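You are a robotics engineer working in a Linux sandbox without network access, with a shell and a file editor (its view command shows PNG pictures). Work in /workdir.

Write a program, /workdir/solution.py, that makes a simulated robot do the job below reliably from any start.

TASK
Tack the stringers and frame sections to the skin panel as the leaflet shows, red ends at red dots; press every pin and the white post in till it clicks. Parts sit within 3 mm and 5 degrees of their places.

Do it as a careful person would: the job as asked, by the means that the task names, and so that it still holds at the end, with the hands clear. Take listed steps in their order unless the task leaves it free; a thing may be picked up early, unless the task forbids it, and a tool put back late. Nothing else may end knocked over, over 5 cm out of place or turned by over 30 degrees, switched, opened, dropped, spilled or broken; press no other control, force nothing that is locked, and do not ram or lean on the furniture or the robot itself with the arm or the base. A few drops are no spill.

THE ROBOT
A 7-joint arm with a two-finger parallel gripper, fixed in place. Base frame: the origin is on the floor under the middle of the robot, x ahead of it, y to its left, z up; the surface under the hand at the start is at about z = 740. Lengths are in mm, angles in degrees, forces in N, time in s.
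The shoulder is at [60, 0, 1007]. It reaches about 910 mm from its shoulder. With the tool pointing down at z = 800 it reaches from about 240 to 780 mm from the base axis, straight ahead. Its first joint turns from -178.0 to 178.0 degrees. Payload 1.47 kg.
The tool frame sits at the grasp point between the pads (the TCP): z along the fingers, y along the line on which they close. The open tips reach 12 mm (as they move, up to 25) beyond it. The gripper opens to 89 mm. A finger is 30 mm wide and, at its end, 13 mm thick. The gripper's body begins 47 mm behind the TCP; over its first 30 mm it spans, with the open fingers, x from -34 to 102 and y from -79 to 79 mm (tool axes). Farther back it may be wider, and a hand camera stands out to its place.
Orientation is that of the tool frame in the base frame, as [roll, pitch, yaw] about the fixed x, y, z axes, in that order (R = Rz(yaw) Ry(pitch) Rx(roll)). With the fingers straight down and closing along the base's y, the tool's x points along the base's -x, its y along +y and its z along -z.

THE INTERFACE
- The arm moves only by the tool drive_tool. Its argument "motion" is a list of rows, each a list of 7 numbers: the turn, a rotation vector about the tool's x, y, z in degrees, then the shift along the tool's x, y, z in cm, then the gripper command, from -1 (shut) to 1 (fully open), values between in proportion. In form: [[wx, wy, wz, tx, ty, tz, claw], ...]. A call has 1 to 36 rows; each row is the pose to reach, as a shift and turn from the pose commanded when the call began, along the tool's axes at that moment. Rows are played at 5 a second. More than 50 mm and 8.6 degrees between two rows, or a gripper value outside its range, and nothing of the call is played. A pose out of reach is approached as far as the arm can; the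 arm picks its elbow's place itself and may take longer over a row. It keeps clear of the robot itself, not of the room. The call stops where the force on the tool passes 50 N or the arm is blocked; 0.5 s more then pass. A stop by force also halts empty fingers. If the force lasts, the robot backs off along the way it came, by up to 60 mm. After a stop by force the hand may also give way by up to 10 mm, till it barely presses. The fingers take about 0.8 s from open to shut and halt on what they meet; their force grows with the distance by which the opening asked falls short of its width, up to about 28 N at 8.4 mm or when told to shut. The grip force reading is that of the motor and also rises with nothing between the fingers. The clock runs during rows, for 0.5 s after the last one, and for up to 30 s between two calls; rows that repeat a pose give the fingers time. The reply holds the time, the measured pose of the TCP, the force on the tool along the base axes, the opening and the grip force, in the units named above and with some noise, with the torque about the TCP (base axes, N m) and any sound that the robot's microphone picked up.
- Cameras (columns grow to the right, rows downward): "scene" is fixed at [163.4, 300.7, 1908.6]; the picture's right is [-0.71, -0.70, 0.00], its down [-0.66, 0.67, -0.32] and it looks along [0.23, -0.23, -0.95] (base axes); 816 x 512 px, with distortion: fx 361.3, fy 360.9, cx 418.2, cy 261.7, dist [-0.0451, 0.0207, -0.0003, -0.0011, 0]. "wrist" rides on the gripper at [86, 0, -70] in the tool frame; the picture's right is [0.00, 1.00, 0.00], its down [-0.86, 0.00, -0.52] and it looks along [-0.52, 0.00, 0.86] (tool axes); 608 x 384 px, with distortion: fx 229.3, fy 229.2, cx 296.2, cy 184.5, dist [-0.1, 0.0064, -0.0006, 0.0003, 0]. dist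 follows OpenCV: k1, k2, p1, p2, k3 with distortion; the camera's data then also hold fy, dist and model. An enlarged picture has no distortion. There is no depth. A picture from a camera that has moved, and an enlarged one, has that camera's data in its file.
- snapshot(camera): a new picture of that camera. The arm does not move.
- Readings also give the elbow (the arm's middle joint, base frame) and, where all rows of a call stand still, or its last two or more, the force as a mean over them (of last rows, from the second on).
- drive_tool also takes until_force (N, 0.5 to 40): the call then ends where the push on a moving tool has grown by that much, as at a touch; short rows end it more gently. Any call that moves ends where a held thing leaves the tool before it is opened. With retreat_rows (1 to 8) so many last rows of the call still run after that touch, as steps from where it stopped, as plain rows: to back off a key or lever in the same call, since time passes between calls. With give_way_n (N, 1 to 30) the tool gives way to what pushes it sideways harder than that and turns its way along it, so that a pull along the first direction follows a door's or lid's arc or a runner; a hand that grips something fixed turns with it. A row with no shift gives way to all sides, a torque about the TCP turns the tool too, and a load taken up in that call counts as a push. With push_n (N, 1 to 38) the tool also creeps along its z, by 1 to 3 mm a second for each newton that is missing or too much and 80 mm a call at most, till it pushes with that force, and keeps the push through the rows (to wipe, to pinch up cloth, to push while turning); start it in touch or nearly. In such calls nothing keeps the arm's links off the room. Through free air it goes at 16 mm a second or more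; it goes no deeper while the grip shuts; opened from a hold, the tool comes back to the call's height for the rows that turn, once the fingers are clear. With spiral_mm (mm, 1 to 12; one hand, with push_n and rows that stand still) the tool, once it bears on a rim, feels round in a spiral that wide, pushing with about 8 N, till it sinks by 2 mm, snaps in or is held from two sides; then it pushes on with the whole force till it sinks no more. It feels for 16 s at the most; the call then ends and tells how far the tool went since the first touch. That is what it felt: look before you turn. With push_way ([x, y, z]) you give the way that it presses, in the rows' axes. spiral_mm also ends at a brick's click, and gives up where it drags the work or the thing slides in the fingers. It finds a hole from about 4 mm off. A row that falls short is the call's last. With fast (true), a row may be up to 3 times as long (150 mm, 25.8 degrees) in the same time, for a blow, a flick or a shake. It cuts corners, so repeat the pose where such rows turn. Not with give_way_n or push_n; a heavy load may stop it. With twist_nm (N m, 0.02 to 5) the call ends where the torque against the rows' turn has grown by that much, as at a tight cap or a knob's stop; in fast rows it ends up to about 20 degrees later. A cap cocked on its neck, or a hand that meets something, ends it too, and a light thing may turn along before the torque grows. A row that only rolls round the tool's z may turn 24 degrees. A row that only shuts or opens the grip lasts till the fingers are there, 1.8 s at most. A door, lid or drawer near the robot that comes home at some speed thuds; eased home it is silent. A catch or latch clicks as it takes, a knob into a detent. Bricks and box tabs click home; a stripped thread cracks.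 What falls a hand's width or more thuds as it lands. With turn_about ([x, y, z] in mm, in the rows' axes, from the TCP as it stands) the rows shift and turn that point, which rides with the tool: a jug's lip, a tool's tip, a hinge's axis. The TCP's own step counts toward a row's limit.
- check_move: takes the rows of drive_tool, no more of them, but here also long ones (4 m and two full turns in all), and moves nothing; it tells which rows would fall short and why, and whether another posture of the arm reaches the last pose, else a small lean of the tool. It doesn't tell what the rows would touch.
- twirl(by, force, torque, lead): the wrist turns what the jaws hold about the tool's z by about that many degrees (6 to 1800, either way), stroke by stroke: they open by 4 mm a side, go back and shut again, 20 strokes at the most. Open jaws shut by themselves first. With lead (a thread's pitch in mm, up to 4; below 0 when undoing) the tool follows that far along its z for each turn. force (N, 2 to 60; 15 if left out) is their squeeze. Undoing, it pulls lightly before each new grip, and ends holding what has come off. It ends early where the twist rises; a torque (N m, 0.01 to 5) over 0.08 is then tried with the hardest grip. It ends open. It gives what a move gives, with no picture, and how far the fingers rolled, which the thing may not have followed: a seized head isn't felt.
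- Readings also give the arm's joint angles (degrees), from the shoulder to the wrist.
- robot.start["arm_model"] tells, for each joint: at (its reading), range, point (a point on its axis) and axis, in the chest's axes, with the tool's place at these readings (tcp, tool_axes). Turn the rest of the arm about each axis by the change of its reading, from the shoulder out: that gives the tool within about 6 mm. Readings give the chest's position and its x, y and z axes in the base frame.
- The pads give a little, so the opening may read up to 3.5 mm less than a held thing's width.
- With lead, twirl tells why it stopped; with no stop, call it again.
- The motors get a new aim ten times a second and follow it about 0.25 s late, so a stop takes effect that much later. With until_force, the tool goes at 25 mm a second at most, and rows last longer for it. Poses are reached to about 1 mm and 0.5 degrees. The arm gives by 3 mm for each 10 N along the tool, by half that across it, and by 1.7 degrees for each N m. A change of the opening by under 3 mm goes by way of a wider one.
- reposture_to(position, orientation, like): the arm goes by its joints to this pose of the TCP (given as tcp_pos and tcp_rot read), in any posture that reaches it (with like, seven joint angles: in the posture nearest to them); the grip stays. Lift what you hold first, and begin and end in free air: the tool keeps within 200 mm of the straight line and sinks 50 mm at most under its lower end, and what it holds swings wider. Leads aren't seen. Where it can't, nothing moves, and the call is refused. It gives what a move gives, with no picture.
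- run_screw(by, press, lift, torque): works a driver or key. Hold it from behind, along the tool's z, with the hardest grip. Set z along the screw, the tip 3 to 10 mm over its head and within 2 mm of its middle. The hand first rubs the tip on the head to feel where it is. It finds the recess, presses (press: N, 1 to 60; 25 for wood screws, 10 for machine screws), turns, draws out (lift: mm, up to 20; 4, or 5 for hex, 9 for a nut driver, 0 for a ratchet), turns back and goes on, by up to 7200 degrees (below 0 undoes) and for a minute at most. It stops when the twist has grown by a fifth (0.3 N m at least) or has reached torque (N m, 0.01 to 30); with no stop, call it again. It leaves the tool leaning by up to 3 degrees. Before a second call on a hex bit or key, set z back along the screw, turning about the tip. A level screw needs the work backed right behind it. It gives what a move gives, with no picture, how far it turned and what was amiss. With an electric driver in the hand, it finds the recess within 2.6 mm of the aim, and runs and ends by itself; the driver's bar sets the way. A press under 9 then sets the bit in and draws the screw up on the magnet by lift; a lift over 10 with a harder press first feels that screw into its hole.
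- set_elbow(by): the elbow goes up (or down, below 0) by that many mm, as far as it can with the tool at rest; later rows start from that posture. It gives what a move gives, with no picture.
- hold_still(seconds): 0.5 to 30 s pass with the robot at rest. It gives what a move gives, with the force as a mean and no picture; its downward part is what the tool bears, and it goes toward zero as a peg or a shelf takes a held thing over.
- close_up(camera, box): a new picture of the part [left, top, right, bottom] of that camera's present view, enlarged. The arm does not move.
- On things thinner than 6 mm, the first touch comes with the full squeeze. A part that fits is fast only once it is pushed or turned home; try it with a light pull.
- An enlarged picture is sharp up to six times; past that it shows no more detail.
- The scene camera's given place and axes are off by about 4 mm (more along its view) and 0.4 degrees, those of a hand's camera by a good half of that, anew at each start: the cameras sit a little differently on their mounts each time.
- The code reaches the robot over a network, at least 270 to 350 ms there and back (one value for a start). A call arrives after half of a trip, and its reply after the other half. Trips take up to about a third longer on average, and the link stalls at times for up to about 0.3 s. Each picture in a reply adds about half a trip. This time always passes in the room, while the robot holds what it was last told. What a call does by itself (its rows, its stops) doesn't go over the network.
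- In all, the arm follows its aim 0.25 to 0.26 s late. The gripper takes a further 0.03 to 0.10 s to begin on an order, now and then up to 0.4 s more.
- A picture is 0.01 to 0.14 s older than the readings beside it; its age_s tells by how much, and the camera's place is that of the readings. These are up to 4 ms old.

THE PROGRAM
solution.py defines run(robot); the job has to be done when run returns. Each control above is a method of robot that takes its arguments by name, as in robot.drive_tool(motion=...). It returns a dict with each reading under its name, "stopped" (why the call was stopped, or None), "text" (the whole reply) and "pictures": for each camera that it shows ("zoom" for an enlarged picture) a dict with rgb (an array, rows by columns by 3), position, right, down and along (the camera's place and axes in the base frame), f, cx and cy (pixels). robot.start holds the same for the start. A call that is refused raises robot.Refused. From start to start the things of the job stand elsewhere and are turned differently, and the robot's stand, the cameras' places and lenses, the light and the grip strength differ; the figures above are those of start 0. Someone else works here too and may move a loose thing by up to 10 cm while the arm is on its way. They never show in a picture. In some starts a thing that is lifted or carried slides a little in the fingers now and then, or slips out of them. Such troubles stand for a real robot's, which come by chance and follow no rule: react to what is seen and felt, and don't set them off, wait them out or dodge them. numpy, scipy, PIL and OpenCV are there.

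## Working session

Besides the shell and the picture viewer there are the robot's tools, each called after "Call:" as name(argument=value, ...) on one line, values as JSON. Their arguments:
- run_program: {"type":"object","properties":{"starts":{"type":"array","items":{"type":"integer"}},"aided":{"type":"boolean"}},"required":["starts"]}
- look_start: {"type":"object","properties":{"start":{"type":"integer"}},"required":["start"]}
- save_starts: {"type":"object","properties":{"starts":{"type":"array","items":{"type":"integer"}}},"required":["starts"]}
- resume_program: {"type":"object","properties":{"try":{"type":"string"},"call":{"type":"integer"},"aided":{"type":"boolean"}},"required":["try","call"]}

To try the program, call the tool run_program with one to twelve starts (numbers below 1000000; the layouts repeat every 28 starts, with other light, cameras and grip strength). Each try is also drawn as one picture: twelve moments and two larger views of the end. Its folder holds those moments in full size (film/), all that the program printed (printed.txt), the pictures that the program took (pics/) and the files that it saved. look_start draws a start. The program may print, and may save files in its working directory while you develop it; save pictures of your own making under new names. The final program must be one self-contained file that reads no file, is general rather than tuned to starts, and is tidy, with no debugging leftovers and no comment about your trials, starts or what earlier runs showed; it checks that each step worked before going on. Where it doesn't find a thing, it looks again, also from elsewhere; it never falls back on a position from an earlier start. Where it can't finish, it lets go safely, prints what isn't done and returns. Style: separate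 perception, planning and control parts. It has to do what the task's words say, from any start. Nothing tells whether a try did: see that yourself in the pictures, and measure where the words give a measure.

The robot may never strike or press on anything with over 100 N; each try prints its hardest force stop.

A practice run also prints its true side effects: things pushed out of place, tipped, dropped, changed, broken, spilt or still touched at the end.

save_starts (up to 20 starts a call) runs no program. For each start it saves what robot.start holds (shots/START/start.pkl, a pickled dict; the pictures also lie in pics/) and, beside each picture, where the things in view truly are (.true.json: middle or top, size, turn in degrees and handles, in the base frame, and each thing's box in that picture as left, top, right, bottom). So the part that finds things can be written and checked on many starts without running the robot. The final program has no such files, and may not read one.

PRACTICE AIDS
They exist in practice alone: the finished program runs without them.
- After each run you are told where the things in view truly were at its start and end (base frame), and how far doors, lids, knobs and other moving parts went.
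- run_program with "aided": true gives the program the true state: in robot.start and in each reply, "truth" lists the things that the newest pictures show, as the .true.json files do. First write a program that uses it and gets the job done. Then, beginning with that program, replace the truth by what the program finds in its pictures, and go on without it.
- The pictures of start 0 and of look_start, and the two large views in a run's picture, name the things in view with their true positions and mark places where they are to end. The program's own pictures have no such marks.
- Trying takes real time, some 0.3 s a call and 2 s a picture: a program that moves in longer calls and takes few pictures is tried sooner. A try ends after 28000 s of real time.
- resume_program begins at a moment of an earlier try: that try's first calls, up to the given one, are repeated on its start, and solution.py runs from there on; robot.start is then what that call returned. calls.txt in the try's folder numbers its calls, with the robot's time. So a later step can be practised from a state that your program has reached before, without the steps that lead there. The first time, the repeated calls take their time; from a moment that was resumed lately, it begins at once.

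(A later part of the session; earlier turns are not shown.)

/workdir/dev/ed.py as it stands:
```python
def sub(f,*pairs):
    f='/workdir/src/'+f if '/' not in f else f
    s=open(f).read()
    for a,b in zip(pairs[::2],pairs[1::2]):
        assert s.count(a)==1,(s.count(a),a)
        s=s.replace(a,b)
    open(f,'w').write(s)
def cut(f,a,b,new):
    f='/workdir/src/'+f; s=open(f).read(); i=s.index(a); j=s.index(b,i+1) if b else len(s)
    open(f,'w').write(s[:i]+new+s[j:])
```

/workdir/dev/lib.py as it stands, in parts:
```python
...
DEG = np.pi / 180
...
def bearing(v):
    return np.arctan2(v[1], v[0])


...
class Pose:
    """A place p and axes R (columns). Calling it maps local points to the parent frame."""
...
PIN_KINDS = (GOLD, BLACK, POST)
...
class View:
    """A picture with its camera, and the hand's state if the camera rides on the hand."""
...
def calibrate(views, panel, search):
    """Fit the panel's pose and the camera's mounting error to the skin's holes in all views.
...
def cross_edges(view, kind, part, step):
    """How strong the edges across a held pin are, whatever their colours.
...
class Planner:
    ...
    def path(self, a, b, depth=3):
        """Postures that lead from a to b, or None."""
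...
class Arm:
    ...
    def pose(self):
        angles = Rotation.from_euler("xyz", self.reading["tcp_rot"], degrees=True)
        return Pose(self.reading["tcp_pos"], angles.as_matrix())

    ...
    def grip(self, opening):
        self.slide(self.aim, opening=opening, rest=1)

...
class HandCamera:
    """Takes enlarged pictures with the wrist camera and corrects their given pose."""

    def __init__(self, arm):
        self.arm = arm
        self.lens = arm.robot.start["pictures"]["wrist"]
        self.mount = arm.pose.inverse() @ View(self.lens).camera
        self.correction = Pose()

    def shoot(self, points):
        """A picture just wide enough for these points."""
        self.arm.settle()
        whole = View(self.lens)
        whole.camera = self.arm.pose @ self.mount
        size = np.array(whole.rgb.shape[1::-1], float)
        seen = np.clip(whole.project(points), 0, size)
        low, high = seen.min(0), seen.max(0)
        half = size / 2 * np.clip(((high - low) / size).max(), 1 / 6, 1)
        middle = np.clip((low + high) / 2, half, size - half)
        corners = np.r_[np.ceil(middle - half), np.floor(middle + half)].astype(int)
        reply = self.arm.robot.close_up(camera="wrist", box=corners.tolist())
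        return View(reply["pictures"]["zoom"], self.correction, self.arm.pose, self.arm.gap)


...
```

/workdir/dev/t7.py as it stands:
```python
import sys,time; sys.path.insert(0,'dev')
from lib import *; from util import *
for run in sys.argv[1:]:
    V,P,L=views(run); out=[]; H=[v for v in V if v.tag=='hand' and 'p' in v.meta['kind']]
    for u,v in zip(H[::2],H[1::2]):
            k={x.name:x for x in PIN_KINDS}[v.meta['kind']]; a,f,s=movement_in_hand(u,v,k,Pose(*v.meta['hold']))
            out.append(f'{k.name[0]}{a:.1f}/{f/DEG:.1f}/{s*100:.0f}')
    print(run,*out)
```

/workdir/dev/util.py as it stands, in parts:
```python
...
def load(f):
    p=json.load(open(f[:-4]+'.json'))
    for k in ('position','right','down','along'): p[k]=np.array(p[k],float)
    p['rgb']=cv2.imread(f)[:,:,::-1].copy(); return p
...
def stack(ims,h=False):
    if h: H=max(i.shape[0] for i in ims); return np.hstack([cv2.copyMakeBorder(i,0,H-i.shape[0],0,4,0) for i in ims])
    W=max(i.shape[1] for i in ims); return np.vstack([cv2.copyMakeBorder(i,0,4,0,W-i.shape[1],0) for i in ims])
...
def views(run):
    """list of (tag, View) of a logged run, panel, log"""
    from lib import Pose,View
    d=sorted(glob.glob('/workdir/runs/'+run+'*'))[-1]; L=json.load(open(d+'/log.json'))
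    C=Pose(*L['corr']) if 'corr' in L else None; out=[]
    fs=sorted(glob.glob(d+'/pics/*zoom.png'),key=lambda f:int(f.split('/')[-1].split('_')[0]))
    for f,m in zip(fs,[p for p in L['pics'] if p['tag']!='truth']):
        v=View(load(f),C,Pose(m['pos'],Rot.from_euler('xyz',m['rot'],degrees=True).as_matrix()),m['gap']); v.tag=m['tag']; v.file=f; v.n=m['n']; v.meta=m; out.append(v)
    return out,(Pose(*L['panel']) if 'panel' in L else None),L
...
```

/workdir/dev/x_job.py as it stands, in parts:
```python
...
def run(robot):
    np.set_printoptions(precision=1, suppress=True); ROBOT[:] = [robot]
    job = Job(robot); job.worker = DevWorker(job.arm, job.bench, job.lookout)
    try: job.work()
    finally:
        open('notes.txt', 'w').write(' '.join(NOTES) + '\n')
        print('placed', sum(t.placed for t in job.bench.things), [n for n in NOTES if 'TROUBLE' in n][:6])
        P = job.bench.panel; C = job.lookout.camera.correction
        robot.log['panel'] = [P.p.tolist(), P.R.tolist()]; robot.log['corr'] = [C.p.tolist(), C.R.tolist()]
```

```bash
cd /workdir; python3 - <<'E'
import sys; sys.path.insert(0,'dev')
from ed import *
sub('60_arm.py','''        return View(reply["pictures"]["zoom"], self.correction, self.arm.pose, self.arm.gap)''','''        picture = dict(reply["pictures"]["zoom"], position=whole.camera.p)
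        return View(picture, self.correction, self.arm.pose, self.arm.gap)''','''and corrects their given pose."""''','''placed by the tool's own readings."""''','wrist camera placed','wrist camera, placed')
sub('/workdir/dev/util.py',"v=View(load(f),C,Pose(m['pos'],Rot.from_euler('xyz',m['rot'],degrees=True).as_matrix()),m['gap'])","T=Pose(m['pos'],Rot.from_euler('xyz',m['rot'],degrees=True).as_matrix()); v=View(dict(load(f),position=T(L.get('mount',[85.66,0,-70.25]))),C,T,m['gap'])")
sub('/workdir/dev/x_job.py',"robot.log['panel'] =","robot.log['mount'] = job.lookout.camera.mount.p.tolist(); robot.log['panel'] =")
E
dev/build.sh; python3 dev/t7.py 020_start0 020_start1 020_start3;  python3 - <<'E'
import sys; sys.path.insert(0,'dev')
from lib import *; from util import *
for run in ('020_start3','020_start0','020_start1'):
    V,P,L=views(run); p,c,e=calibrate(V[1:6],P,4); print(p.p.round(2),bearing(p.axis)/DEG,c.p.round(2),e)
V,P,L=views('020_start3'); H=[v for v in V if v.tag=='hand' and 'p' in v.meta['kind']]
ims=[]
for v in H[:2]+H[12:14]+H[-4:]:
    k={x.name:x for x in PIN_KINDS}[v.meta['kind']]; ims.append((cross_edges(v,k,Pose(*v.meta['hold']),.1)*255).astype(np.uint8))
cv2.imwrite('pics/a.png',stack(ims,True))
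E
```

```text
2032 solution.py
020_start0 g0.5/-0.4/68 g-0.2/-0.4/85 g0.2/0.0/56 g0.1/-0.8/61 g0.2/-1.0/78 g0.1/-0.4/75 b0.0/0.0/62 b0.0/0.0/68 b0.1/-0.5/85 b0.0/0.0/51 b0.1/-0.5/62
020_start1 g-0.3/-0.4/83 g-0.3/-1.5/62 g-0.1/0.0/82 g-0.1/-2.0/75 g2.6/-10.7/48
020_start3 g-0.3/-3.2/72 g-0.1/-0.3/69 g0.3/-1.0/63 g0.3/0.0/70 g0.3/-0.4/61 g0.5/0.0/68 b0.1/-0.4/60 b0.1/0.0/70 b0.4/-0.4/86 b-0.2/-0.4/66 b0.5/0.5/52 b0.6/-0.5/72 w1.2/-9.8/57
[441.01  68.27 761.51] -0.04985623796429804 [-0.45  0.61 -1.21] 0.05576349784825715
[440.7  -72.69 761.79] -0.010336288815155463 [-0.36 -0.51  2.83] 0.04530527220717717
[476.45  33.4  761.87] -0.07316144671374651 [0.43 0.44 5.17] 0.06217013384341555
```

View /workdir/pics/a.png

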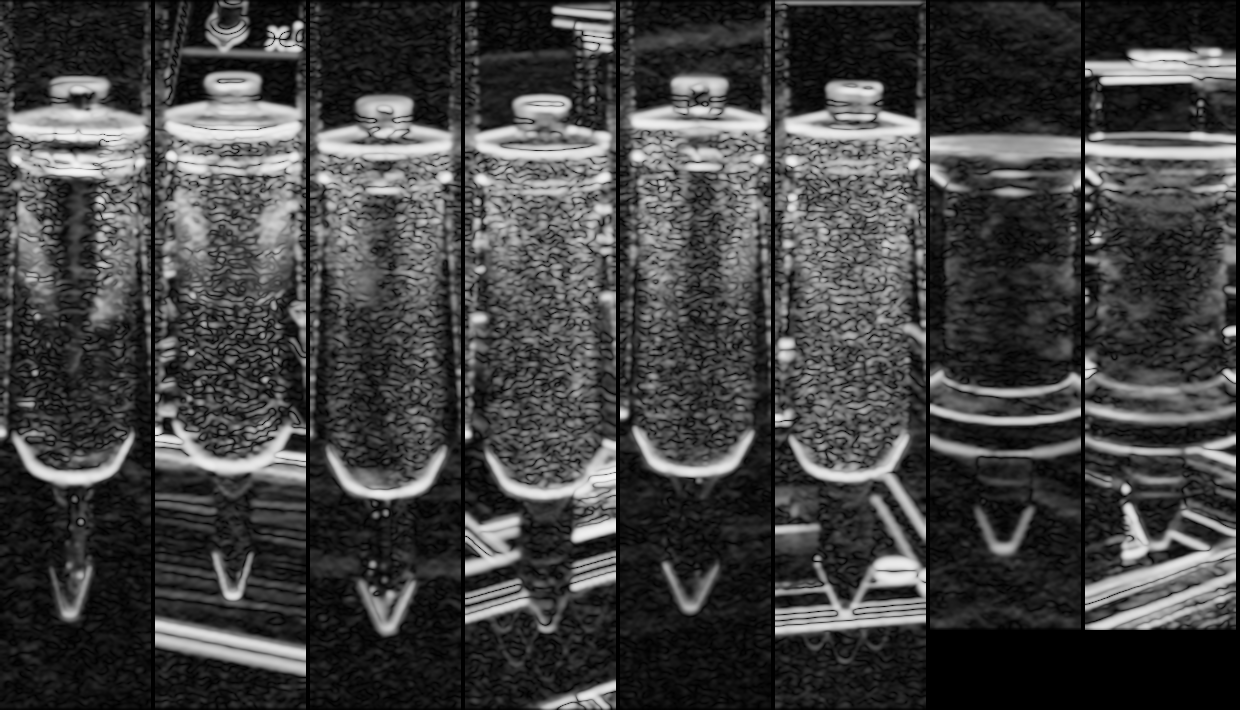

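```bash
cd /workdir && wc -l src/* dev/*.py && cat dev/build.sh
```

```text
   170 src/00_head.py
   140 src/10_drawing.py
   137 src/20_view.py
    63 src/25_panel.py
   136 src/30_study.py
    90 src/32_bars.py
   207 src/34_pins.py
   166 src/40_kinematics.py
   163 src/45_paths.py
   219 src/50_grasps.py
   132 src/60_arm.py
   143 src/70_lookout.py
   157 src/75_hands.py
   103 src/80_job.py
    67 dev/b1.py
   141 dev/b2.py
    36 dev/ba0.py
    25 dev/base0.py
    10 dev/calls.py
    10 dev/ed.py
    12 dev/hand.py
    40 dev/ik1.py
    76 dev/k2.py
    36 dev/kin0.py
  2032 dev/lib.py
    10 dev/m1.py
    24 dev/sheet.py
  2065 dev/sol_020.py
    14 dev/t1.py
    29 dev/t2.py
    22 dev/t3.py
    16 dev/t4.py
    40 dev/t5.py
    20 dev/t6.py
     8 dev/t7.py
    11 dev/t8.py
    51 dev/util.py
    28 dev/x_job.py
    36 dev/x_log.py
    31 dev/x_survey.py
  6916 total
#!/bin/bash
# build.sh [extra files...]: src/*.py + extras -> solution.py ; also dev/lib.py for offline use
cd /workdir; python3 - "$@" <<'P'
import glob,sys
j=lambda fs:'\n\n\n'.join(open(f).read().strip('\n') for f in fs)+'\n'
S=sorted(glob.glob('src/*.py')); open('dev/lib.py','w').write(j(S)); open('solution.py','w').write(j(S+sys.argv[1:]))
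P
python3 -m py_compile solution.py && wc -l solution.py; python3 -m pyflakes solution.py 2>/dev/null | head
```

```bash
cd /workdir && cat src/00_head* src/10_drawing* src/20_view* src/25_panel*
```

```text
"""Tack two stringers and two frame sections to the skin panel, then set the white post.

Parts of this file: geometry, the drawing of the workpiece and its bench, perception,
planning, control, and the job itself. Lengths are in mm, angles in radians unless a
name or a docstring says degrees, forces in N.
"""
import functools
import itertools
from dataclasses import dataclass

import cv2
import numpy as np
from scipy.optimize import least_squares
from scipy.spatial.transform import Rotation


class Trouble(Exception):
    """A step did not work; the caller may look again and retry."""


# ======================================================================================
# Geometry
# ======================================================================================

UP = np.array([0.0, 0.0, 1.0])
DEG = np.pi / 180


def unit(v):
    v = np.asarray(v, float)
    return v / (np.linalg.norm(v, axis=-1, keepdims=True) + 1e-12)


def heading(angle):
    """Level unit vectors at these bearings."""
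    return np.stack([np.cos(angle), np.sin(angle), np.zeros_like(angle, float)], -1)


def bearing(v):
    return np.arctan2(v[1], v[0])


def wrap(angle):
    return (angle + np.pi) % (2 * np.pi) - np.pi


def angle_between(a, b):
    return np.arccos(np.clip(np.dot(unit(a), unit(b)), -1, 1))


def rot_y(angle):
    a = np.asarray(angle, float)
    c, s, o, i = np.cos(a), np.sin(a), np.zeros_like(a), np.ones_like(a)
    return np.stack([c, o, s, o, i, o, -s, o, c], -1).reshape(a.shape + (3, 3))


def rot_z(angle):
    a = np.asarray(angle, float)
    c, s, o, i = np.cos(a), np.sin(a), np.zeros_like(a), np.ones_like(a)
    return np.stack([c, -s, o, s, c, o, o, o, i], -1).reshape(a.shape + (3, 3))


def turn(rotvec):
    return Rotation.from_rotvec(rotvec).as_matrix()


def turn_between(a, b):
    """The least turn that takes direction a to direction b."""
    axis = np.cross(a, b)
    return turn(unit(axis) * np.arctan2(np.linalg.norm(axis), np.dot(a, b)))


def attitude(facing, tilt=0.0):
    """Tool axes with the fingers down and the camera toward a bearing, then raised by tilt."""
    return rot_z(facing) @ rot_y(-tilt) @ np.diag([1.0, -1.0, -1.0])


class Pose:
    """A place p and axes R (columns). Calling it maps local points to the parent frame."""

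    def __init__(self, p=(0, 0, 0), R=None):
        self.p = np.array(p, float)
        self.R = np.eye(3) if R is None else np.array(R, float)

    def __call__(self, points):
        return np.asarray(points, float) @ self.R.T + self.p

    def __matmul__(self, other):
        return Pose(self(other.p), self.R @ other.R)

    def local(self, points):
        return (np.asarray(points, float) - self.p) @ self.R

    def inverse(self):
        return Pose(-self.p @ self.R, self.R.T)

    def shifted(self, by):
        return Pose(self.p + by, self.R)

    def raised(self, by):
        return self.shifted(UP * by)

    def nudged(self, step):
        """Shifted by step[:3] and turned by step[3:], both along its own axes."""
        return self @ Pose(step[:3], turn(step[3:6]))

    def offset(self, other):
        """Shift and rotation vector from this pose to another, along its own axes."""
        return self.local(other.p), Rotation.from_matrix(self.R.T @ other.R).as_rotvec()

    def aligned(self, other):
        """Moved to another pose's place and x axis, without rolling about that axis."""
        return Pose(other.p, turn_between(self.axis, other.axis) @ self.R)

    @property
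    def axis(self):
        return self.R[:, 0]


def pose_along(p, axis):
    """A pose with its x along axis and its y level."""
    x = unit(axis)
    y = unit(np.cross(UP, x)) if abs(x[2]) < 0.9999 else np.array([0.0, 1.0, 0.0])
    y = unit(y - x * (x @ y))
    return Pose(p, np.column_stack([x, y, np.cross(x, y)]))


@dataclass
class Solid:
    """A box, or a cylinder along its x, by its middle and half sizes."""
    pose: Pose
    half: np.ndarray
    round: bool = False

    def at(self, pose):
        return Solid(pose @ self.pose, self.half, self.round)

    def corners(self):
        """Points whose convex hull is the solid."""
        if self.round:
            a = np.arange(12) * np.pi / 6
            shape = [(x, y, z) for x in (-1, 1) for y, z in zip(np.cos(a), np.sin(a))]
        else:
            shape = list(itertools.product((-1, 1), repeat=3))
        return self.pose(np.array(shape) * self.half)

    def surface(self, step=12.0):
        """Points on the faces of the box round it."""
        return self.pose(shell(*[(-half, half) for half in self.half], step))


def box(x, y, z):
    """A box from its spans."""
    spans = np.array([x, y, z], float)
    return Solid(Pose(spans.mean(1)), np.ptp(spans, axis=1) / 2)


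def rod(x, radius):
    return Solid(Pose([np.mean(x), 0, 0]), np.array([np.ptp(x) / 2, radius, radius]), True)


def shell(x, y, z, step):
    """Points on the faces of a box given by its spans."""
    axes = [np.linspace(a, b, int(np.ceil(abs(b - a) / step)) + 1) for a, b in (x, y, z)]
    grid = np.stack(np.meshgrid(*axes, indexing="ij"), -1)
    inner = np.zeros(grid.shape[:3], bool)
    inner[1:-1, 1:-1, 1:-1] = True
    return grid[~inner]


# ======================================================================================
# The drawing: parts, panel and bench
# ======================================================================================
# Panel frame: origin in the middle of the skin, x toward the leaflet, y to the left.

@dataclass(eq=False)
class PinKind:
    """A turned part. Its x runs from the head to the point; outline lists (x, radius)."""
    name: str
    outline: list
    shoulder: float
    solids: list
    holes: list
    seat: float
    droop: float

    @property
    def head(self):
        return self.outline[0][0]

    @property
    def point(self):
        return self.outline[-1][0]

    @property
    def radius(self):
        return max(r for _, r in self.outline)

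    @property
    def shank(self):
        return self.point - self.shoulder

    @property
    def places(self):
        return [Pose([x, y, self.seat + self.shoulder], rot_y(np.pi / 2)) for x, y in self.holes]

    def lying(self, spot, direction):
        """Its middle and axis at rest on a level surface, where its point droops a little."""
        height = self.radius + (self.head + 8) * self.droop
        return spot + height * UP, unit(unit(direction * [1, 1, 0]) - self.droop * UP)


@dataclass(eq=False)
class BarKind:
    """A Z-section. Its x runs along its holes, away from the red end; y is toward the web."""
    name: str
    half_length: float
    height: float
    flange: float
    edge: float
    web: tuple
    lip: float
    feet: list
    holes: list
    places: list

    @property
    def solids(self):
        along = (-self.half_length, self.half_length)
        return ([box(foot, (self.edge, self.web[1]), (0, self.flange)) for foot in self.feet]
                + [box(along, self.web, (0, self.height)),
                   box(along, (self.web[0], self.lip), (self.height - 3, self.height))])

    @property
    def spine(self):
        """The y midway between the two faces that the fingers grip."""
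        return (self.web[0] + self.lip) / 2

    @property
    def cap(self):
        """The middle of the top of the red end."""
        return np.array([7 - self.half_length, self.spine, self.height])


def tack_pin(name, shank, holes, seat):
    outline = [(-25, 6.5), (-24.5, 7), (-21, 7), (-20, 6), (7, 6), (11, 4.5),
               (11, shank), (20.5, shank), (25, 0.5)]
    solids = [rod((-25, -21), 7), rod((-21, 11), 6), rod((11, 25), shank)]
    return PinKind(name, outline, 11, solids, holes, seat, 0.048)


STRINGER = BarKind("stringer", 160, 22, 2, -8.5, (9, 12), 18.7, [(-160, 160)],
                   [(-150, 3.2), (-120, 2.6), (0, 2.6), (120, 2.6), (150, 3.2)],
                   [Pose([x, 0, 0], rot_z(-np.pi / 2)) for x in (50, -50)])
FRAME = BarKind("frame section", 115, 40, 2.5, -11, (19, 22), 29,
                [(-115, -64), (-26.5, 36.5), (73, 115)],
                [(-108, 3.3), (-88, 3.4), (0, 3.4), (88, 3.4), (108, 3.3)],
                [Pose([0, y, 0]) for y in (65, -65)])
GOLD = tack_pin("gold pin", 2.0, [(x, y) for x in (50, -50) for y in (120, 0, -120)],
                STRINGER.flange)
BLACK = tack_pin("black pin", 2.8, [(x, y) for y in (65, -65) for x in (88, 0, -88)],
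                 FRAME.flange)
POST = PinKind("white post",
               [(-21, 8.5), (-20.5, 9), (-18, 9), (-15.5, 6.5), (3.5, 6.5), (5.5, 9), (9, 9),
                (9, 2.9), (17, 2.9), (21, 1)],
               9, [rod((-21, -17), 9), rod((-17, 5), 6.5), rod((5, 9), 9), rod((9, 21), 2.9)],
               [(0, 130)], 0.0, 0.0)
PIN_KINDS = (GOLD, BLACK, POST)

SKIN_HOLES = np.array([(x, y, 0) for kind in PIN_KINDS for x, y in kind.holes], float)
RED_DOTS = np.array([(50, 165, 0), (-50, 165, 0), (-121, 65, 0), (-121, -65, 0)], float)
DOWELS = [place([kind.holes[end][0], 0, 0])
          for kind in (STRINGER, FRAME) for place in kind.places for end in (0, -1)]
SKIN_HALF = (125, 175)
BENCH_Z = -22.0
BENCH_X, BENCH_Y = (-200, 470), (-650, 650)
NOMINAL_BENCH_HEIGHT = 740.0

PANEL_BASE = box((-131, 131), (-181, 181), (BENCH_Z, 0))
RACKS = [box((-125, 125), (y - 18, y + 18), (BENCH_Z, BENCH_Z + 18)) for y in (385, -385)] + [
    box((-151, -119), (-286, -254), (BENCH_Z, BENCH_Z + 18))]
LEAFLET_HALF_WIDTH = 210
LEAFLET_SLOPE = Pose(R=rot_y(35 * DEG))
LEAFLET = box((-3, 300), (-214, 214), (-2, 335)).at(LEAFLET_SLOPE)
LEAFLET_ZONE = box((0, 320), (-320, 320), (0, 350)).at(Pose([225, 0, BENCH_Z]) @ LEAFLET_SLOPE)
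SURROUNDINGS = [
    box((325, 460), (-585, -445), (BENCH_Z, BENCH_Z + 40)),
    box((335, 460), (410, 560), (BENCH_Z, BENCH_Z + 60)),
    box((480, 900), (-2000, 2000), (BENCH_Z, 1500)),
    box((-200, 480), (720, 1500), (BENCH_Z, 80)),
    box((-200, 480), (-1500, -720), (BENCH_Z, 80))]


@dataclass(eq=False)
class Thing:
    """A part somewhere on the bench."""
    kind: object
    pose: Pose
    score: float = 1.0
    placed: bool = False

    @property
    def solids(self):
        return [solid.at(self.pose) for solid in self.kind.solids]

    @property
    def corners(self):
        return np.vstack([solid.corners() for solid in self.solids])


# ======================================================================================
# Perception: pictures
# ======================================================================================

class View:
    """A picture with its camera, and the hand's state if the camera rides on the hand."""

    def __init__(self, picture, correction=None, tool=None, gap=None):
        self.rgb = np.asarray(picture["rgb"])[..., :3].astype(np.float32)
        u, _, v = np.linalg.svd(np.array([picture[k] for k in ("right", "down", "along")]).T)
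        self.given = Pose(picture["position"], u @ v)
        self.camera = self.given @ (correction or Pose())
        self.focal = np.array([picture["f"], picture.get("fy", picture["f"])], float)
        self.centre = np.array([picture["cx"], picture["cy"]], float) - 0.25
        self.bulge = list(picture.get("dist", (0, 0)))[:2]
        self.tool, self.gap = tool, gap

    def project(self, points, camera=None):
        local = (camera or self.camera).local(points)
        flat = local[..., :2] / np.maximum(local[..., 2:], 1e-3)
        if any(self.bulge):
            r2 = np.minimum((flat ** 2).sum(-1, keepdims=True), 3.5)
            flat *= 1 + r2 * (self.bulge[0] + r2 * self.bulge[1])
        return self.centre + self.focal * flat

    def rays(self, pixels):
        """Unit rays in the base frame through pixels of an undistorted picture."""
        flat = (np.asarray(pixels, float) - self.centre) / self.focal
        return unit(np.concatenate([flat, np.ones_like(flat[..., :1])], -1) @ self.camera.R.T)

    def on_level(self, pixels, z):
        rays = self.rays(pixels)
        return self.camera.p + rays * (z - self.camera.p[2]) / np.minimum(rays[..., 2:], -1e-3)

    def scale(self, point):
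        """Pixels per mm at a point."""
        return self.focal[0] / self.camera.local(point)[..., 2]

    def read(self, image, pixels, outside=np.nan):
        """Interpolated values of an image, of this picture's size, at these pixels."""
        shape = pixels.shape[:-1]
        flat = np.clip(pixels.reshape(-1, 2), -9e3, 9e3).astype(np.float32)
        count = len(flat)
        rows = np.resize(flat, (count // 1024 + 1, 1024, 2))
        values = cv2.remap(image, rows, None, cv2.INTER_LINEAR, borderValue=(outside,) * 4)
        return values.reshape((-1,) + image.shape[2:])[:count].reshape(shape + image.shape[2:])

    def sample(self, image, points, outside=np.nan):
        return self.read(image, self.project(points), outside)

    def cover(self, hulls, grow=0):
        """Mask of the pixels covered by the convex hulls of some point sets."""
        mask = np.zeros(self.rgb.shape[:2], np.uint8)
        for points in hulls:
            points = points[self.camera.local(points)[:, 2] > 5]
            if len(points) > 2:
                outline = cv2.convexHull(np.clip(self.project(points), -2e4, 2e4).astype(np.float32))
                cv2.fillConvexPoly(mask, np.round(outline * 8).astype(np.int32), 1, shift=3)
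        return cv2.dilate(mask, disc(grow)) > 0

    def hand_mask(self, grow=4):
        """Mask of the pixels in which the hand sees itself."""
        if self.tool is None:
            return np.zeros(self.rgb.shape[:2], bool)
        face, tip = self.gap / 2, finger_reach(self.gap)
        parts = [box((-30, 33), (-56, 56), (-66, -47))]
        for side in (1, -1):
            parts += [box((-16, 16), (side * face, side * (face + 14)), (tip - 45, tip)),
                      box((-15, 15), (side * face, side * (face + 36)), (-60, tip - 42))]
        return self.cover([part.at(self.tool).corners() for part in parts], grow)


def disc(radius):
    size = 2 * int(round(radius)) + 1
    return cv2.getStructuringElement(cv2.MORPH_ELLIPSE, (size, size))


def level_grid(frame, x, y, step, z=0.0):
    """Points (rows along x, columns along y) on a level of a frame."""
    xs, ys = np.meshgrid(np.arange(x[0], x[1] + step / 2, step),
                         np.arange(y[0], y[1] + step / 2, step), indexing="ij")
    return frame(np.stack([xs, ys, np.full_like(xs, z, float)], -1))


def blobs(mask):
    """Pixel index arrays (rows, columns) of a mask's connected parts, largest first."""
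    count, labels, stats, _ = cv2.connectedComponentsWithStats(mask.astype(np.uint8))
    order = 1 + np.argsort(-stats[1:, cv2.CC_STAT_AREA])
    return [np.nonzero(labels == i) for i in order[:min(count, 80)]]


def is_green(rgb):
    r, g, b = np.moveaxis(rgb, -1, 0)
    return (g > 1.05 * r + 1) & (g > 1.14 * b) & (g < 1.85 * b)


def is_red(rgb):
    r, g, b = np.moveaxis(rgb, -1, 0)
    return (r > 1.6 * g + 8) & (r > 1.5 * b) & (g < 1.45 * b + 12)


def find_hole(view, frame, radius, search, lighter=0.0):
    """Middle of a dark round hole near the origin of a frame, in its xy plane, or None.

    `lighter` is a picture that is added to the lightness to bring out the hole's rim.
    """
    step = radius / 10
    reach = search + 1.8 * radius
    grid = level_grid(frame, (-reach, reach), (-reach, reach), step)
    patch = view.sample(np.log(view.rgb[..., 1] + 12) + lighter, grid)
    hidden = view.sample(view.hand_mask().astype(np.float32), grid, 1.0) > 0
    patch[hidden] = np.nan
    if np.isnan(patch).mean() > 0.6:
        return None
    r = np.hypot(*np.mgrid[-17:18, -17:18])
    model = np.clip(r - 9.5, 0, 1).astype(np.float32)
    lost = cv2.matchTemplate(np.isnan(patch).astype(np.float32), (r < 14).astype(np.float32),
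                             cv2.TM_CCORR) > 0.5
    patch = np.nan_to_num(patch, nan=float(np.nanmedian(patch)))
    fit = cv2.matchTemplate(patch, cv2.GaussianBlur(model, (0, 0), 1.2), cv2.TM_CCOEFF_NORMED)
    fit[lost] = 0
    i, j = np.unravel_index(fit.argmax(), fit.shape)
    if fit[i, j] < 0.6 or not (0 < i < fit.shape[0] - 1 and 0 < j < fit.shape[1] - 1):
        return None
    window = patch[i:i + 35, j:j + 35]
    if np.median(window[r > 12]) - np.median(window[r < 7]) < 0.15:
        return None
    di, dj = peak(fit[i - 1:i + 2, j]), peak(fit[i, j - 1:j + 2])
    return grid[i + 17, j + 17] + frame.R @ [di * step, dj * step, 0]


def peak(three):
    """Offset of a parabola's top from the middle one of three samples."""
    a, b, c = three
    return np.clip((a - c) / (2 * np.minimum(a - 2 * b + c, -1e-9)), -1, 1)


# ======================================================================================
# Perception: the panel, and the hand camera's true mounting
# ======================================================================================

def green_patch(views, z):
    """Points of the largest green area that the views show on a level, within reach."""
    grid = level_grid(Pose(), (-500, 1000), (-900, 900), 3, z)
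    green = np.zeros(grid.shape[:2], bool)
    for view in views:
        green |= is_green(view.sample(view.rgb, grid, 0.0))
    green &= np.linalg.norm(grid[..., :2], axis=-1) < 950
    parts = blobs(cv2.morphologyEx(green.astype(np.uint8), cv2.MORPH_OPEN, disc(5)))
    return grid[parts[0]] if parts and len(parts[0][0]) > 600 else None


def find_panel(view, z):
    """The panel's pose from a view of all of it: its green oblong, turned by the red dots."""
    patch = green_patch([view], z)
    if patch is None:
        return None
    middle, size, angle = cv2.minAreaRect(patch[:, :2].astype(np.float32))
    if abs(np.sort(size) - 2 * np.array(SKIN_HALF)).max() > 25:
        return None
    across = angle * DEG + (0 if size[0] < size[1] else np.pi / 2)
    red = (view.rgb[..., 0] + 10) / (view.rgb[..., 1] + 10)

    def dots_seen(pose):
        return sum(view.sample(red, level_grid(pose @ Pose(dot), (-7, 7), (-7, 7), 1), 0.0)
                   .max() > 1.25 for dot in RED_DOTS)
    pose = max((Pose([*middle, z], rot_z(across + half)) for half in (0, np.pi)), key=dots_seen)
    return pose if dots_seen(pose) >= 2 else None


def calibrate(views, panel, search):
    """Fit the panel's pose and the camera's mounting error to the skin's holes in all views.

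    Returns the pose, the correction and the typical residual in mm.
    """
    sightings = []
    for view in views:
        found = [(hole, find_hole(view, panel @ Pose(hole), 2.6, search)) for hole in SKIN_HOLES]
        found = [(hole, view.project(seen)) for hole, seen in found if seen is not None]
        if len(found) >= 3:
            sightings.append((view, *map(np.array, zip(*found))))
    if not sightings:
        raise Trouble("the skin's holes are not seen")

    def unpack(x):
        return panel.nudged(np.r_[x[:3], 0, 0, x[3] / 200]), Pose(x[4:7], turn(x[7:] / 200))

    def errors(x):
        pose, correction = unpack(x)
        return np.concatenate([
            (view.project(pose(holes), view.given @ correction) - pixels).ravel()
            / view.scale(pose.p) for view, holes, pixels in sightings])

    def with_prior(x):
        return np.r_[errors(x), x[4:7] * 0.04, x[7:] * 0.1]
    x = least_squares(with_prior, np.zeros(10)).x
    x = least_squares(with_prior, x, loss="cauchy", f_scale=0.25).x
    return (*unpack(x), float(np.median(abs(errors(x)))))
```

```bash
cd /workdir && cat src/30_study* src/32_bars*
```

```text
# ======================================================================================
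# Perception: what each pixel is likely to show
# ======================================================================================

STEEL = "steel"


def ramp(value, low, high):
    return np.clip((value - low) / (high - low), 0, 1).astype(np.float32)


def tones(rgb):
    """Lightness, redness and yellowness on a log scale."""
    r, g, b = np.moveaxis(np.log(rgb + 6), -1, 0)
    return np.stack([(r + g + b) / 3, r - g, g - b], -1)


def first_hits(view, solids, floor):
    """For each pixel, the nearest point of the solids or the floor, and that solid's index."""
    rows, columns = view.rgb.shape[:2]
    rays = view.rays(np.mgrid[0.5:columns:2, 0.5:rows:2].T).astype(np.float32)
    reach = (floor - view.camera.p[2]) / np.minimum(rays[..., 2], -1e-3)
    which = np.full(reach.shape, -1.0, np.float32)
    for index, solid in enumerate(solids):
        near, far = 0.0, reach
        for axis, start, half in zip(solid.pose.R.T, solid.pose.local(view.camera.p), solid.half):
            rate = rays @ axis.astype(np.float32) + 1e-9
            a, b = float(-half - start) / rate, float(half - start) / rate
            near, far = np.maximum(near, np.minimum(a, b)), np.minimum(far, np.maximum(a, b))
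        hit = (near > 0) & (near < far)
        reach[hit], which[hit] = near[hit], index
    points = (view.camera.p + rays * reach[..., None]).astype(np.float32)
    return tuple(cv2.resize(image, (columns, rows), interpolation=cv2.INTER_NEAREST)
                 for image in (points, which))


class Study:
    """A view read against what is known of the bench.

    `likeness` holds, for each material, a picture from 0 (not it) to 1 (it), with NaN
    where the hand or a known thing of that colour is in the way. `relief` is the height
    of the known surface in each pixel.
    """

    def __init__(self, view, bench, ignore=()):
        self.view = view
        standing = [t for t in bench.things
                    if t not in ignore and (t.placed or isinstance(t.kind, BarKind))]
        fixed = [s.at(bench.panel) for s in RACKS + [PANEL_BASE, bench.leaflet]
                 + SURROUNDINGS[:2]]
        bars = [s for t in standing if isinstance(t.kind, BarKind) for s in t.solids]
        points, which = first_hits(view, fixed + bars, bench.top)
        x, y, z = np.moveaxis(bench.panel.local(points), -1, 0)
        self.scale = view.scale(points)
        pixel = disc(min(2.0 * np.median(self.scale), 12))

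        def grown(mask):
            return cv2.dilate(mask.astype(np.uint8), pixel) > 0
        hand = view.hand_mask()
        on_bench = ((BENCH_X[0] < x) & (x < BENCH_X[1]) & (BENCH_Y[0] < y) & (y < BENCH_Y[1]))
        wood = (which < 0) & on_bench
        skin = (which == len(RACKS)) & (abs(x) < SKIN_HALF[0]) & (abs(y) < SKIN_HALF[1])
        rack_top = (which >= 0) & (which < len(RACKS)) & (z > BENCH_Z + 17)
        bar = which >= len(fixed)
        self.foreign = hand | grown(~on_bench | ((which > len(RACKS)) & ~bar))
        self.relief = cv2.dilate(np.where(bar | (which <= len(RACKS)), points[..., 2], -1e3)
                                 .astype(np.float32), pixel)
        self.relief[hand] = 1e4

        tone = tones(cv2.GaussianBlur(view.rgb, (0, 0), 0.7))
        bare = wood & ~hand
        unclipped = bare & (view.rgb[..., 0] < 243)
        if unclipped.mean() > 0.08:
            bench.wood[1:] = np.median(tone[unclipped][::7, 1:], 0)
        if bare.mean() > 0.15:
            bench.wood[0] = np.median(tone[bare][::7, 0])
        light, red, yellow = np.moveaxis(tone - bench.wood, -1, 0)
        grey = ramp(-yellow, 0.05, 0.17) * ramp(-abs(red + 0.06), -0.16, -0.1)
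        neutral = ramp(-light, 0.55, 1.05) * ramp(-yellow, -0.03, 0.1)
        plain = ~grown(~wood & ~skin)
        self.likeness = {
            GOLD: ramp(yellow, 0.12, 0.42) * ramp(red, -0.04, 0.03),
            BLACK: ramp(-light, 0.35, 0.8) * cv2.dilate(neutral, pixel),
            POST: grey * ramp(light + 0.45 * plain, -0.25, -0.05),
            STEEL: grey * ramp(light, -0.8, -0.5),
            STRINGER: ramp(yellow, 0.03, 0.11) * ramp(-red, 0.02, 0.07),
            FRAME: grey * ramp(light, -0.35, -0.15)}
        look_alike = {GOLD: self.foreign, BLACK: grown(~(wood | skin | rack_top)),
                      POST: self.foreign | grown(bar), STEEL: ~plain}
        for material, mask in look_alike.items():
            set_pins = view.cover([s.corners() for t in standing for s in t.solids
                                   if isinstance(t.kind, PinKind) and material in (t.kind, STEEL)],
                                  len(pixel) // 2)
            image = self.likeness[material]
            image[hand | ((mask | set_pins) & (image > 0.15))] = np.nan

    def shows(self, points):
        """Whether each point is in the picture and not hidden by anything known."""
        return self.view.sample(self.relief, points, 1e4) < points[..., 2] + 3

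    def shows_well(self, thing):
        """Whether all of a thing is within the picture and most of it is not hidden."""
        corners = thing.corners
        framed = not np.isnan(self.view.sample(self.relief, corners)).any()
        return framed and self.shows(corners + 2 * UP).mean() > 0.65


def average_likeness(studies, material, points, least):
    """Mean likeness over the last axis of some points, counting those that can be seen."""
    total, count = 0.0, 0
    for study in studies:
        pixels = study.view.project(points)
        values = study.view.read(study.likeness[material], pixels)
        seen = (study.view.read(study.relief, pixels, 1e4) < points[..., 2] + 3) & ~np.isnan(values)
        total, count = total + np.where(seen, values, 0).sum(-1), count + seen.sum(-1)
    return total / np.maximum(count, least)


def find_leaflet(studies, panel):
    """The leaflet's solid in the panel frame, from where its white lower margin is."""
    half = LEAFLET_HALF_WIDTH
    edge = np.linspace(-half + 4, half - 4, 12)
    on = LEAFLET_SLOPE([(0, y, 4) for y in edge] + [(0, s * (half - 4), z) for s in (1, -1)
                                                    for z in (6, 12, 18)])
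    off = np.array([(-5, y, 0) for y in edge] + [(x, s * (half + 6), 0) for s in (1, -1)
                                                 for x in (0, 3, 6)])
    x, y, angle = (a.ravel() for a in np.meshgrid(
        np.arange(222, 280, 4), np.arange(-110, 111, 4), np.arange(-4.5, 4.6, 1.5) * DEG))
    middles = np.c_[x, y, np.full(len(x), BENCH_Z)][:, None]
    white = [average_likeness(studies, FRAME, panel(middles + points @ rot_z(-angle)), 12)
             for points in (on, off)]
    fit = white[0] - white[1]
    if fit.max() < 0.5:
        return LEAFLET_ZONE
    best = fit > fit.max() - 0.02
    return LEAFLET.at(Pose(middles[best, 0].mean(0), rot_z(angle[best].mean())))
# ======================================================================================
# Perception: stringers and frame sections
# ======================================================================================

def bar_holes(studies, kind, pose, search):
    """(nominal, seen) pairs, in the bar's own frame, of its holes that the studies show."""
    pairs = []
    for study, (x, radius) in itertools.product(studies, kind.holes):
        hole = pose @ Pose([x, 0, kind.flange])
        if study.shows(hole.p[None])[0]:
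            seen = find_hole(study.view, hole, radius, search, 0.4 * study.likeness[kind])
            if seen is not None:
                pairs.append(([x, 0], pose.local(seen)[:2]))
    return np.array(pairs).reshape(-1, 2, 2)


def fit_bar(studies, kind, pose):
    """Refine a bar's pose on its holes. Returns it and the number of holes that agree."""
    agreeing = 0
    for search in (7, 3):
        nominal, seen = bar_holes(studies, kind, pose, search).transpose(1, 0, 2)
        if len(nominal) < 2 or np.ptp(nominal[:, 0]) < 80:
            return pose, 0

        def errors(x):
            return (nominal + x[:2] + nominal[:, ::-1] * x[2] / 100 - seen).ravel()
        x = least_squares(errors, np.zeros(3), loss="soft_l1", f_scale=0.3).x
        pose = pose.nudged([x[0], x[1], 0, 0, 0, x[2] / 100])
        agreeing = len(set(nominal[abs(errors(x)).reshape(-1, 2).max(1) < 1.2, 0]))
    return pose, agreeing


def bar_from_cap(studies, kind, cap):
    """The pose in which a bar runs from its red cap, and how much of its top is seen there."""
    angles, aside = (a.ravel() for a in np.meshgrid(np.arange(0, 360, 0.5) * DEG, [-3, 0, 3]))
    along = np.linspace(20, 2 * kind.half_length - 12, 30)
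    lines = ((cap + aside[:, None] * heading(angles + np.pi / 2))[:, None]
             + along[:, None] * heading(angles)[:, None])
    support = average_likeness(studies, kind, lines, 12)
    top = angles[support.argmax()]
    best = (support > support.max() - 0.05) & (abs(wrap(angles - top)) < 12 * DEG)
    rough = top + wrap(angles[best] - top).mean()
    return Pose(cap - rot_z(rough) @ kind.cap, rot_z(rough)), support.max()


def red_caps(study, height):
    """Middle pixels of the red patches that are about as large as a bar's red end."""
    view = study.view
    for rows, columns in blobs(is_red(view.rgb) & ~study.foreign):
        middle = np.array([columns.mean(), rows.mean()])
        if 60 < len(rows) / view.scale(view.on_level(middle, height)) ** 2 < 700:
            yield middle


def find_bars(studies, bench):
    """The bars that lie upright with their red ends in view, as Things."""
    found = []
    for study in studies:
        for middle in red_caps(study, bench.top + 30):
            options = []
            for kind, level in itertools.product((STRINGER, FRAME), (bench.top, bench.panel.p[2])):
                cap = study.view.on_level(middle, level + kind.height - 2) + 2 * UP
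                if any(np.linalg.norm(t.pose(t.kind.cap) - cap) < 20 for t in found):
                    options = []
                    break
                pose, support = bar_from_cap(studies, kind, cap)
                if support < 0.6 or bench.level_under(pose.p) != level:
                    continue
                for swing in (0, 2, -2):
                    swung = Pose(cap) @ Pose(R=rot_z(swing * DEG)) @ Pose(-cap) @ pose
                    fitted, holes = fit_bar(studies, kind, swung)
                    options.append((holes, Thing(kind, fitted)))
                    if holes >= 4:
                        break
            holes, thing = max(options, key=lambda option: option[0], default=(0, None))
            if holes >= 3:
                found.append(thing)
    return found


def note_bars(studies, bench):
    """Add the bars that the studies show to the bench, or update those that it knows."""
    for bar in find_bars(studies, bench):
        same = [old for old in bench.of(bar.kind) if np.linalg.norm(old.pose.p - bar.pose.p) < 25]
        if same:
            same[0].pose = same[0].pose if same[0].placed else bar.pose
        else:
            bench.things.append(bar)
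```

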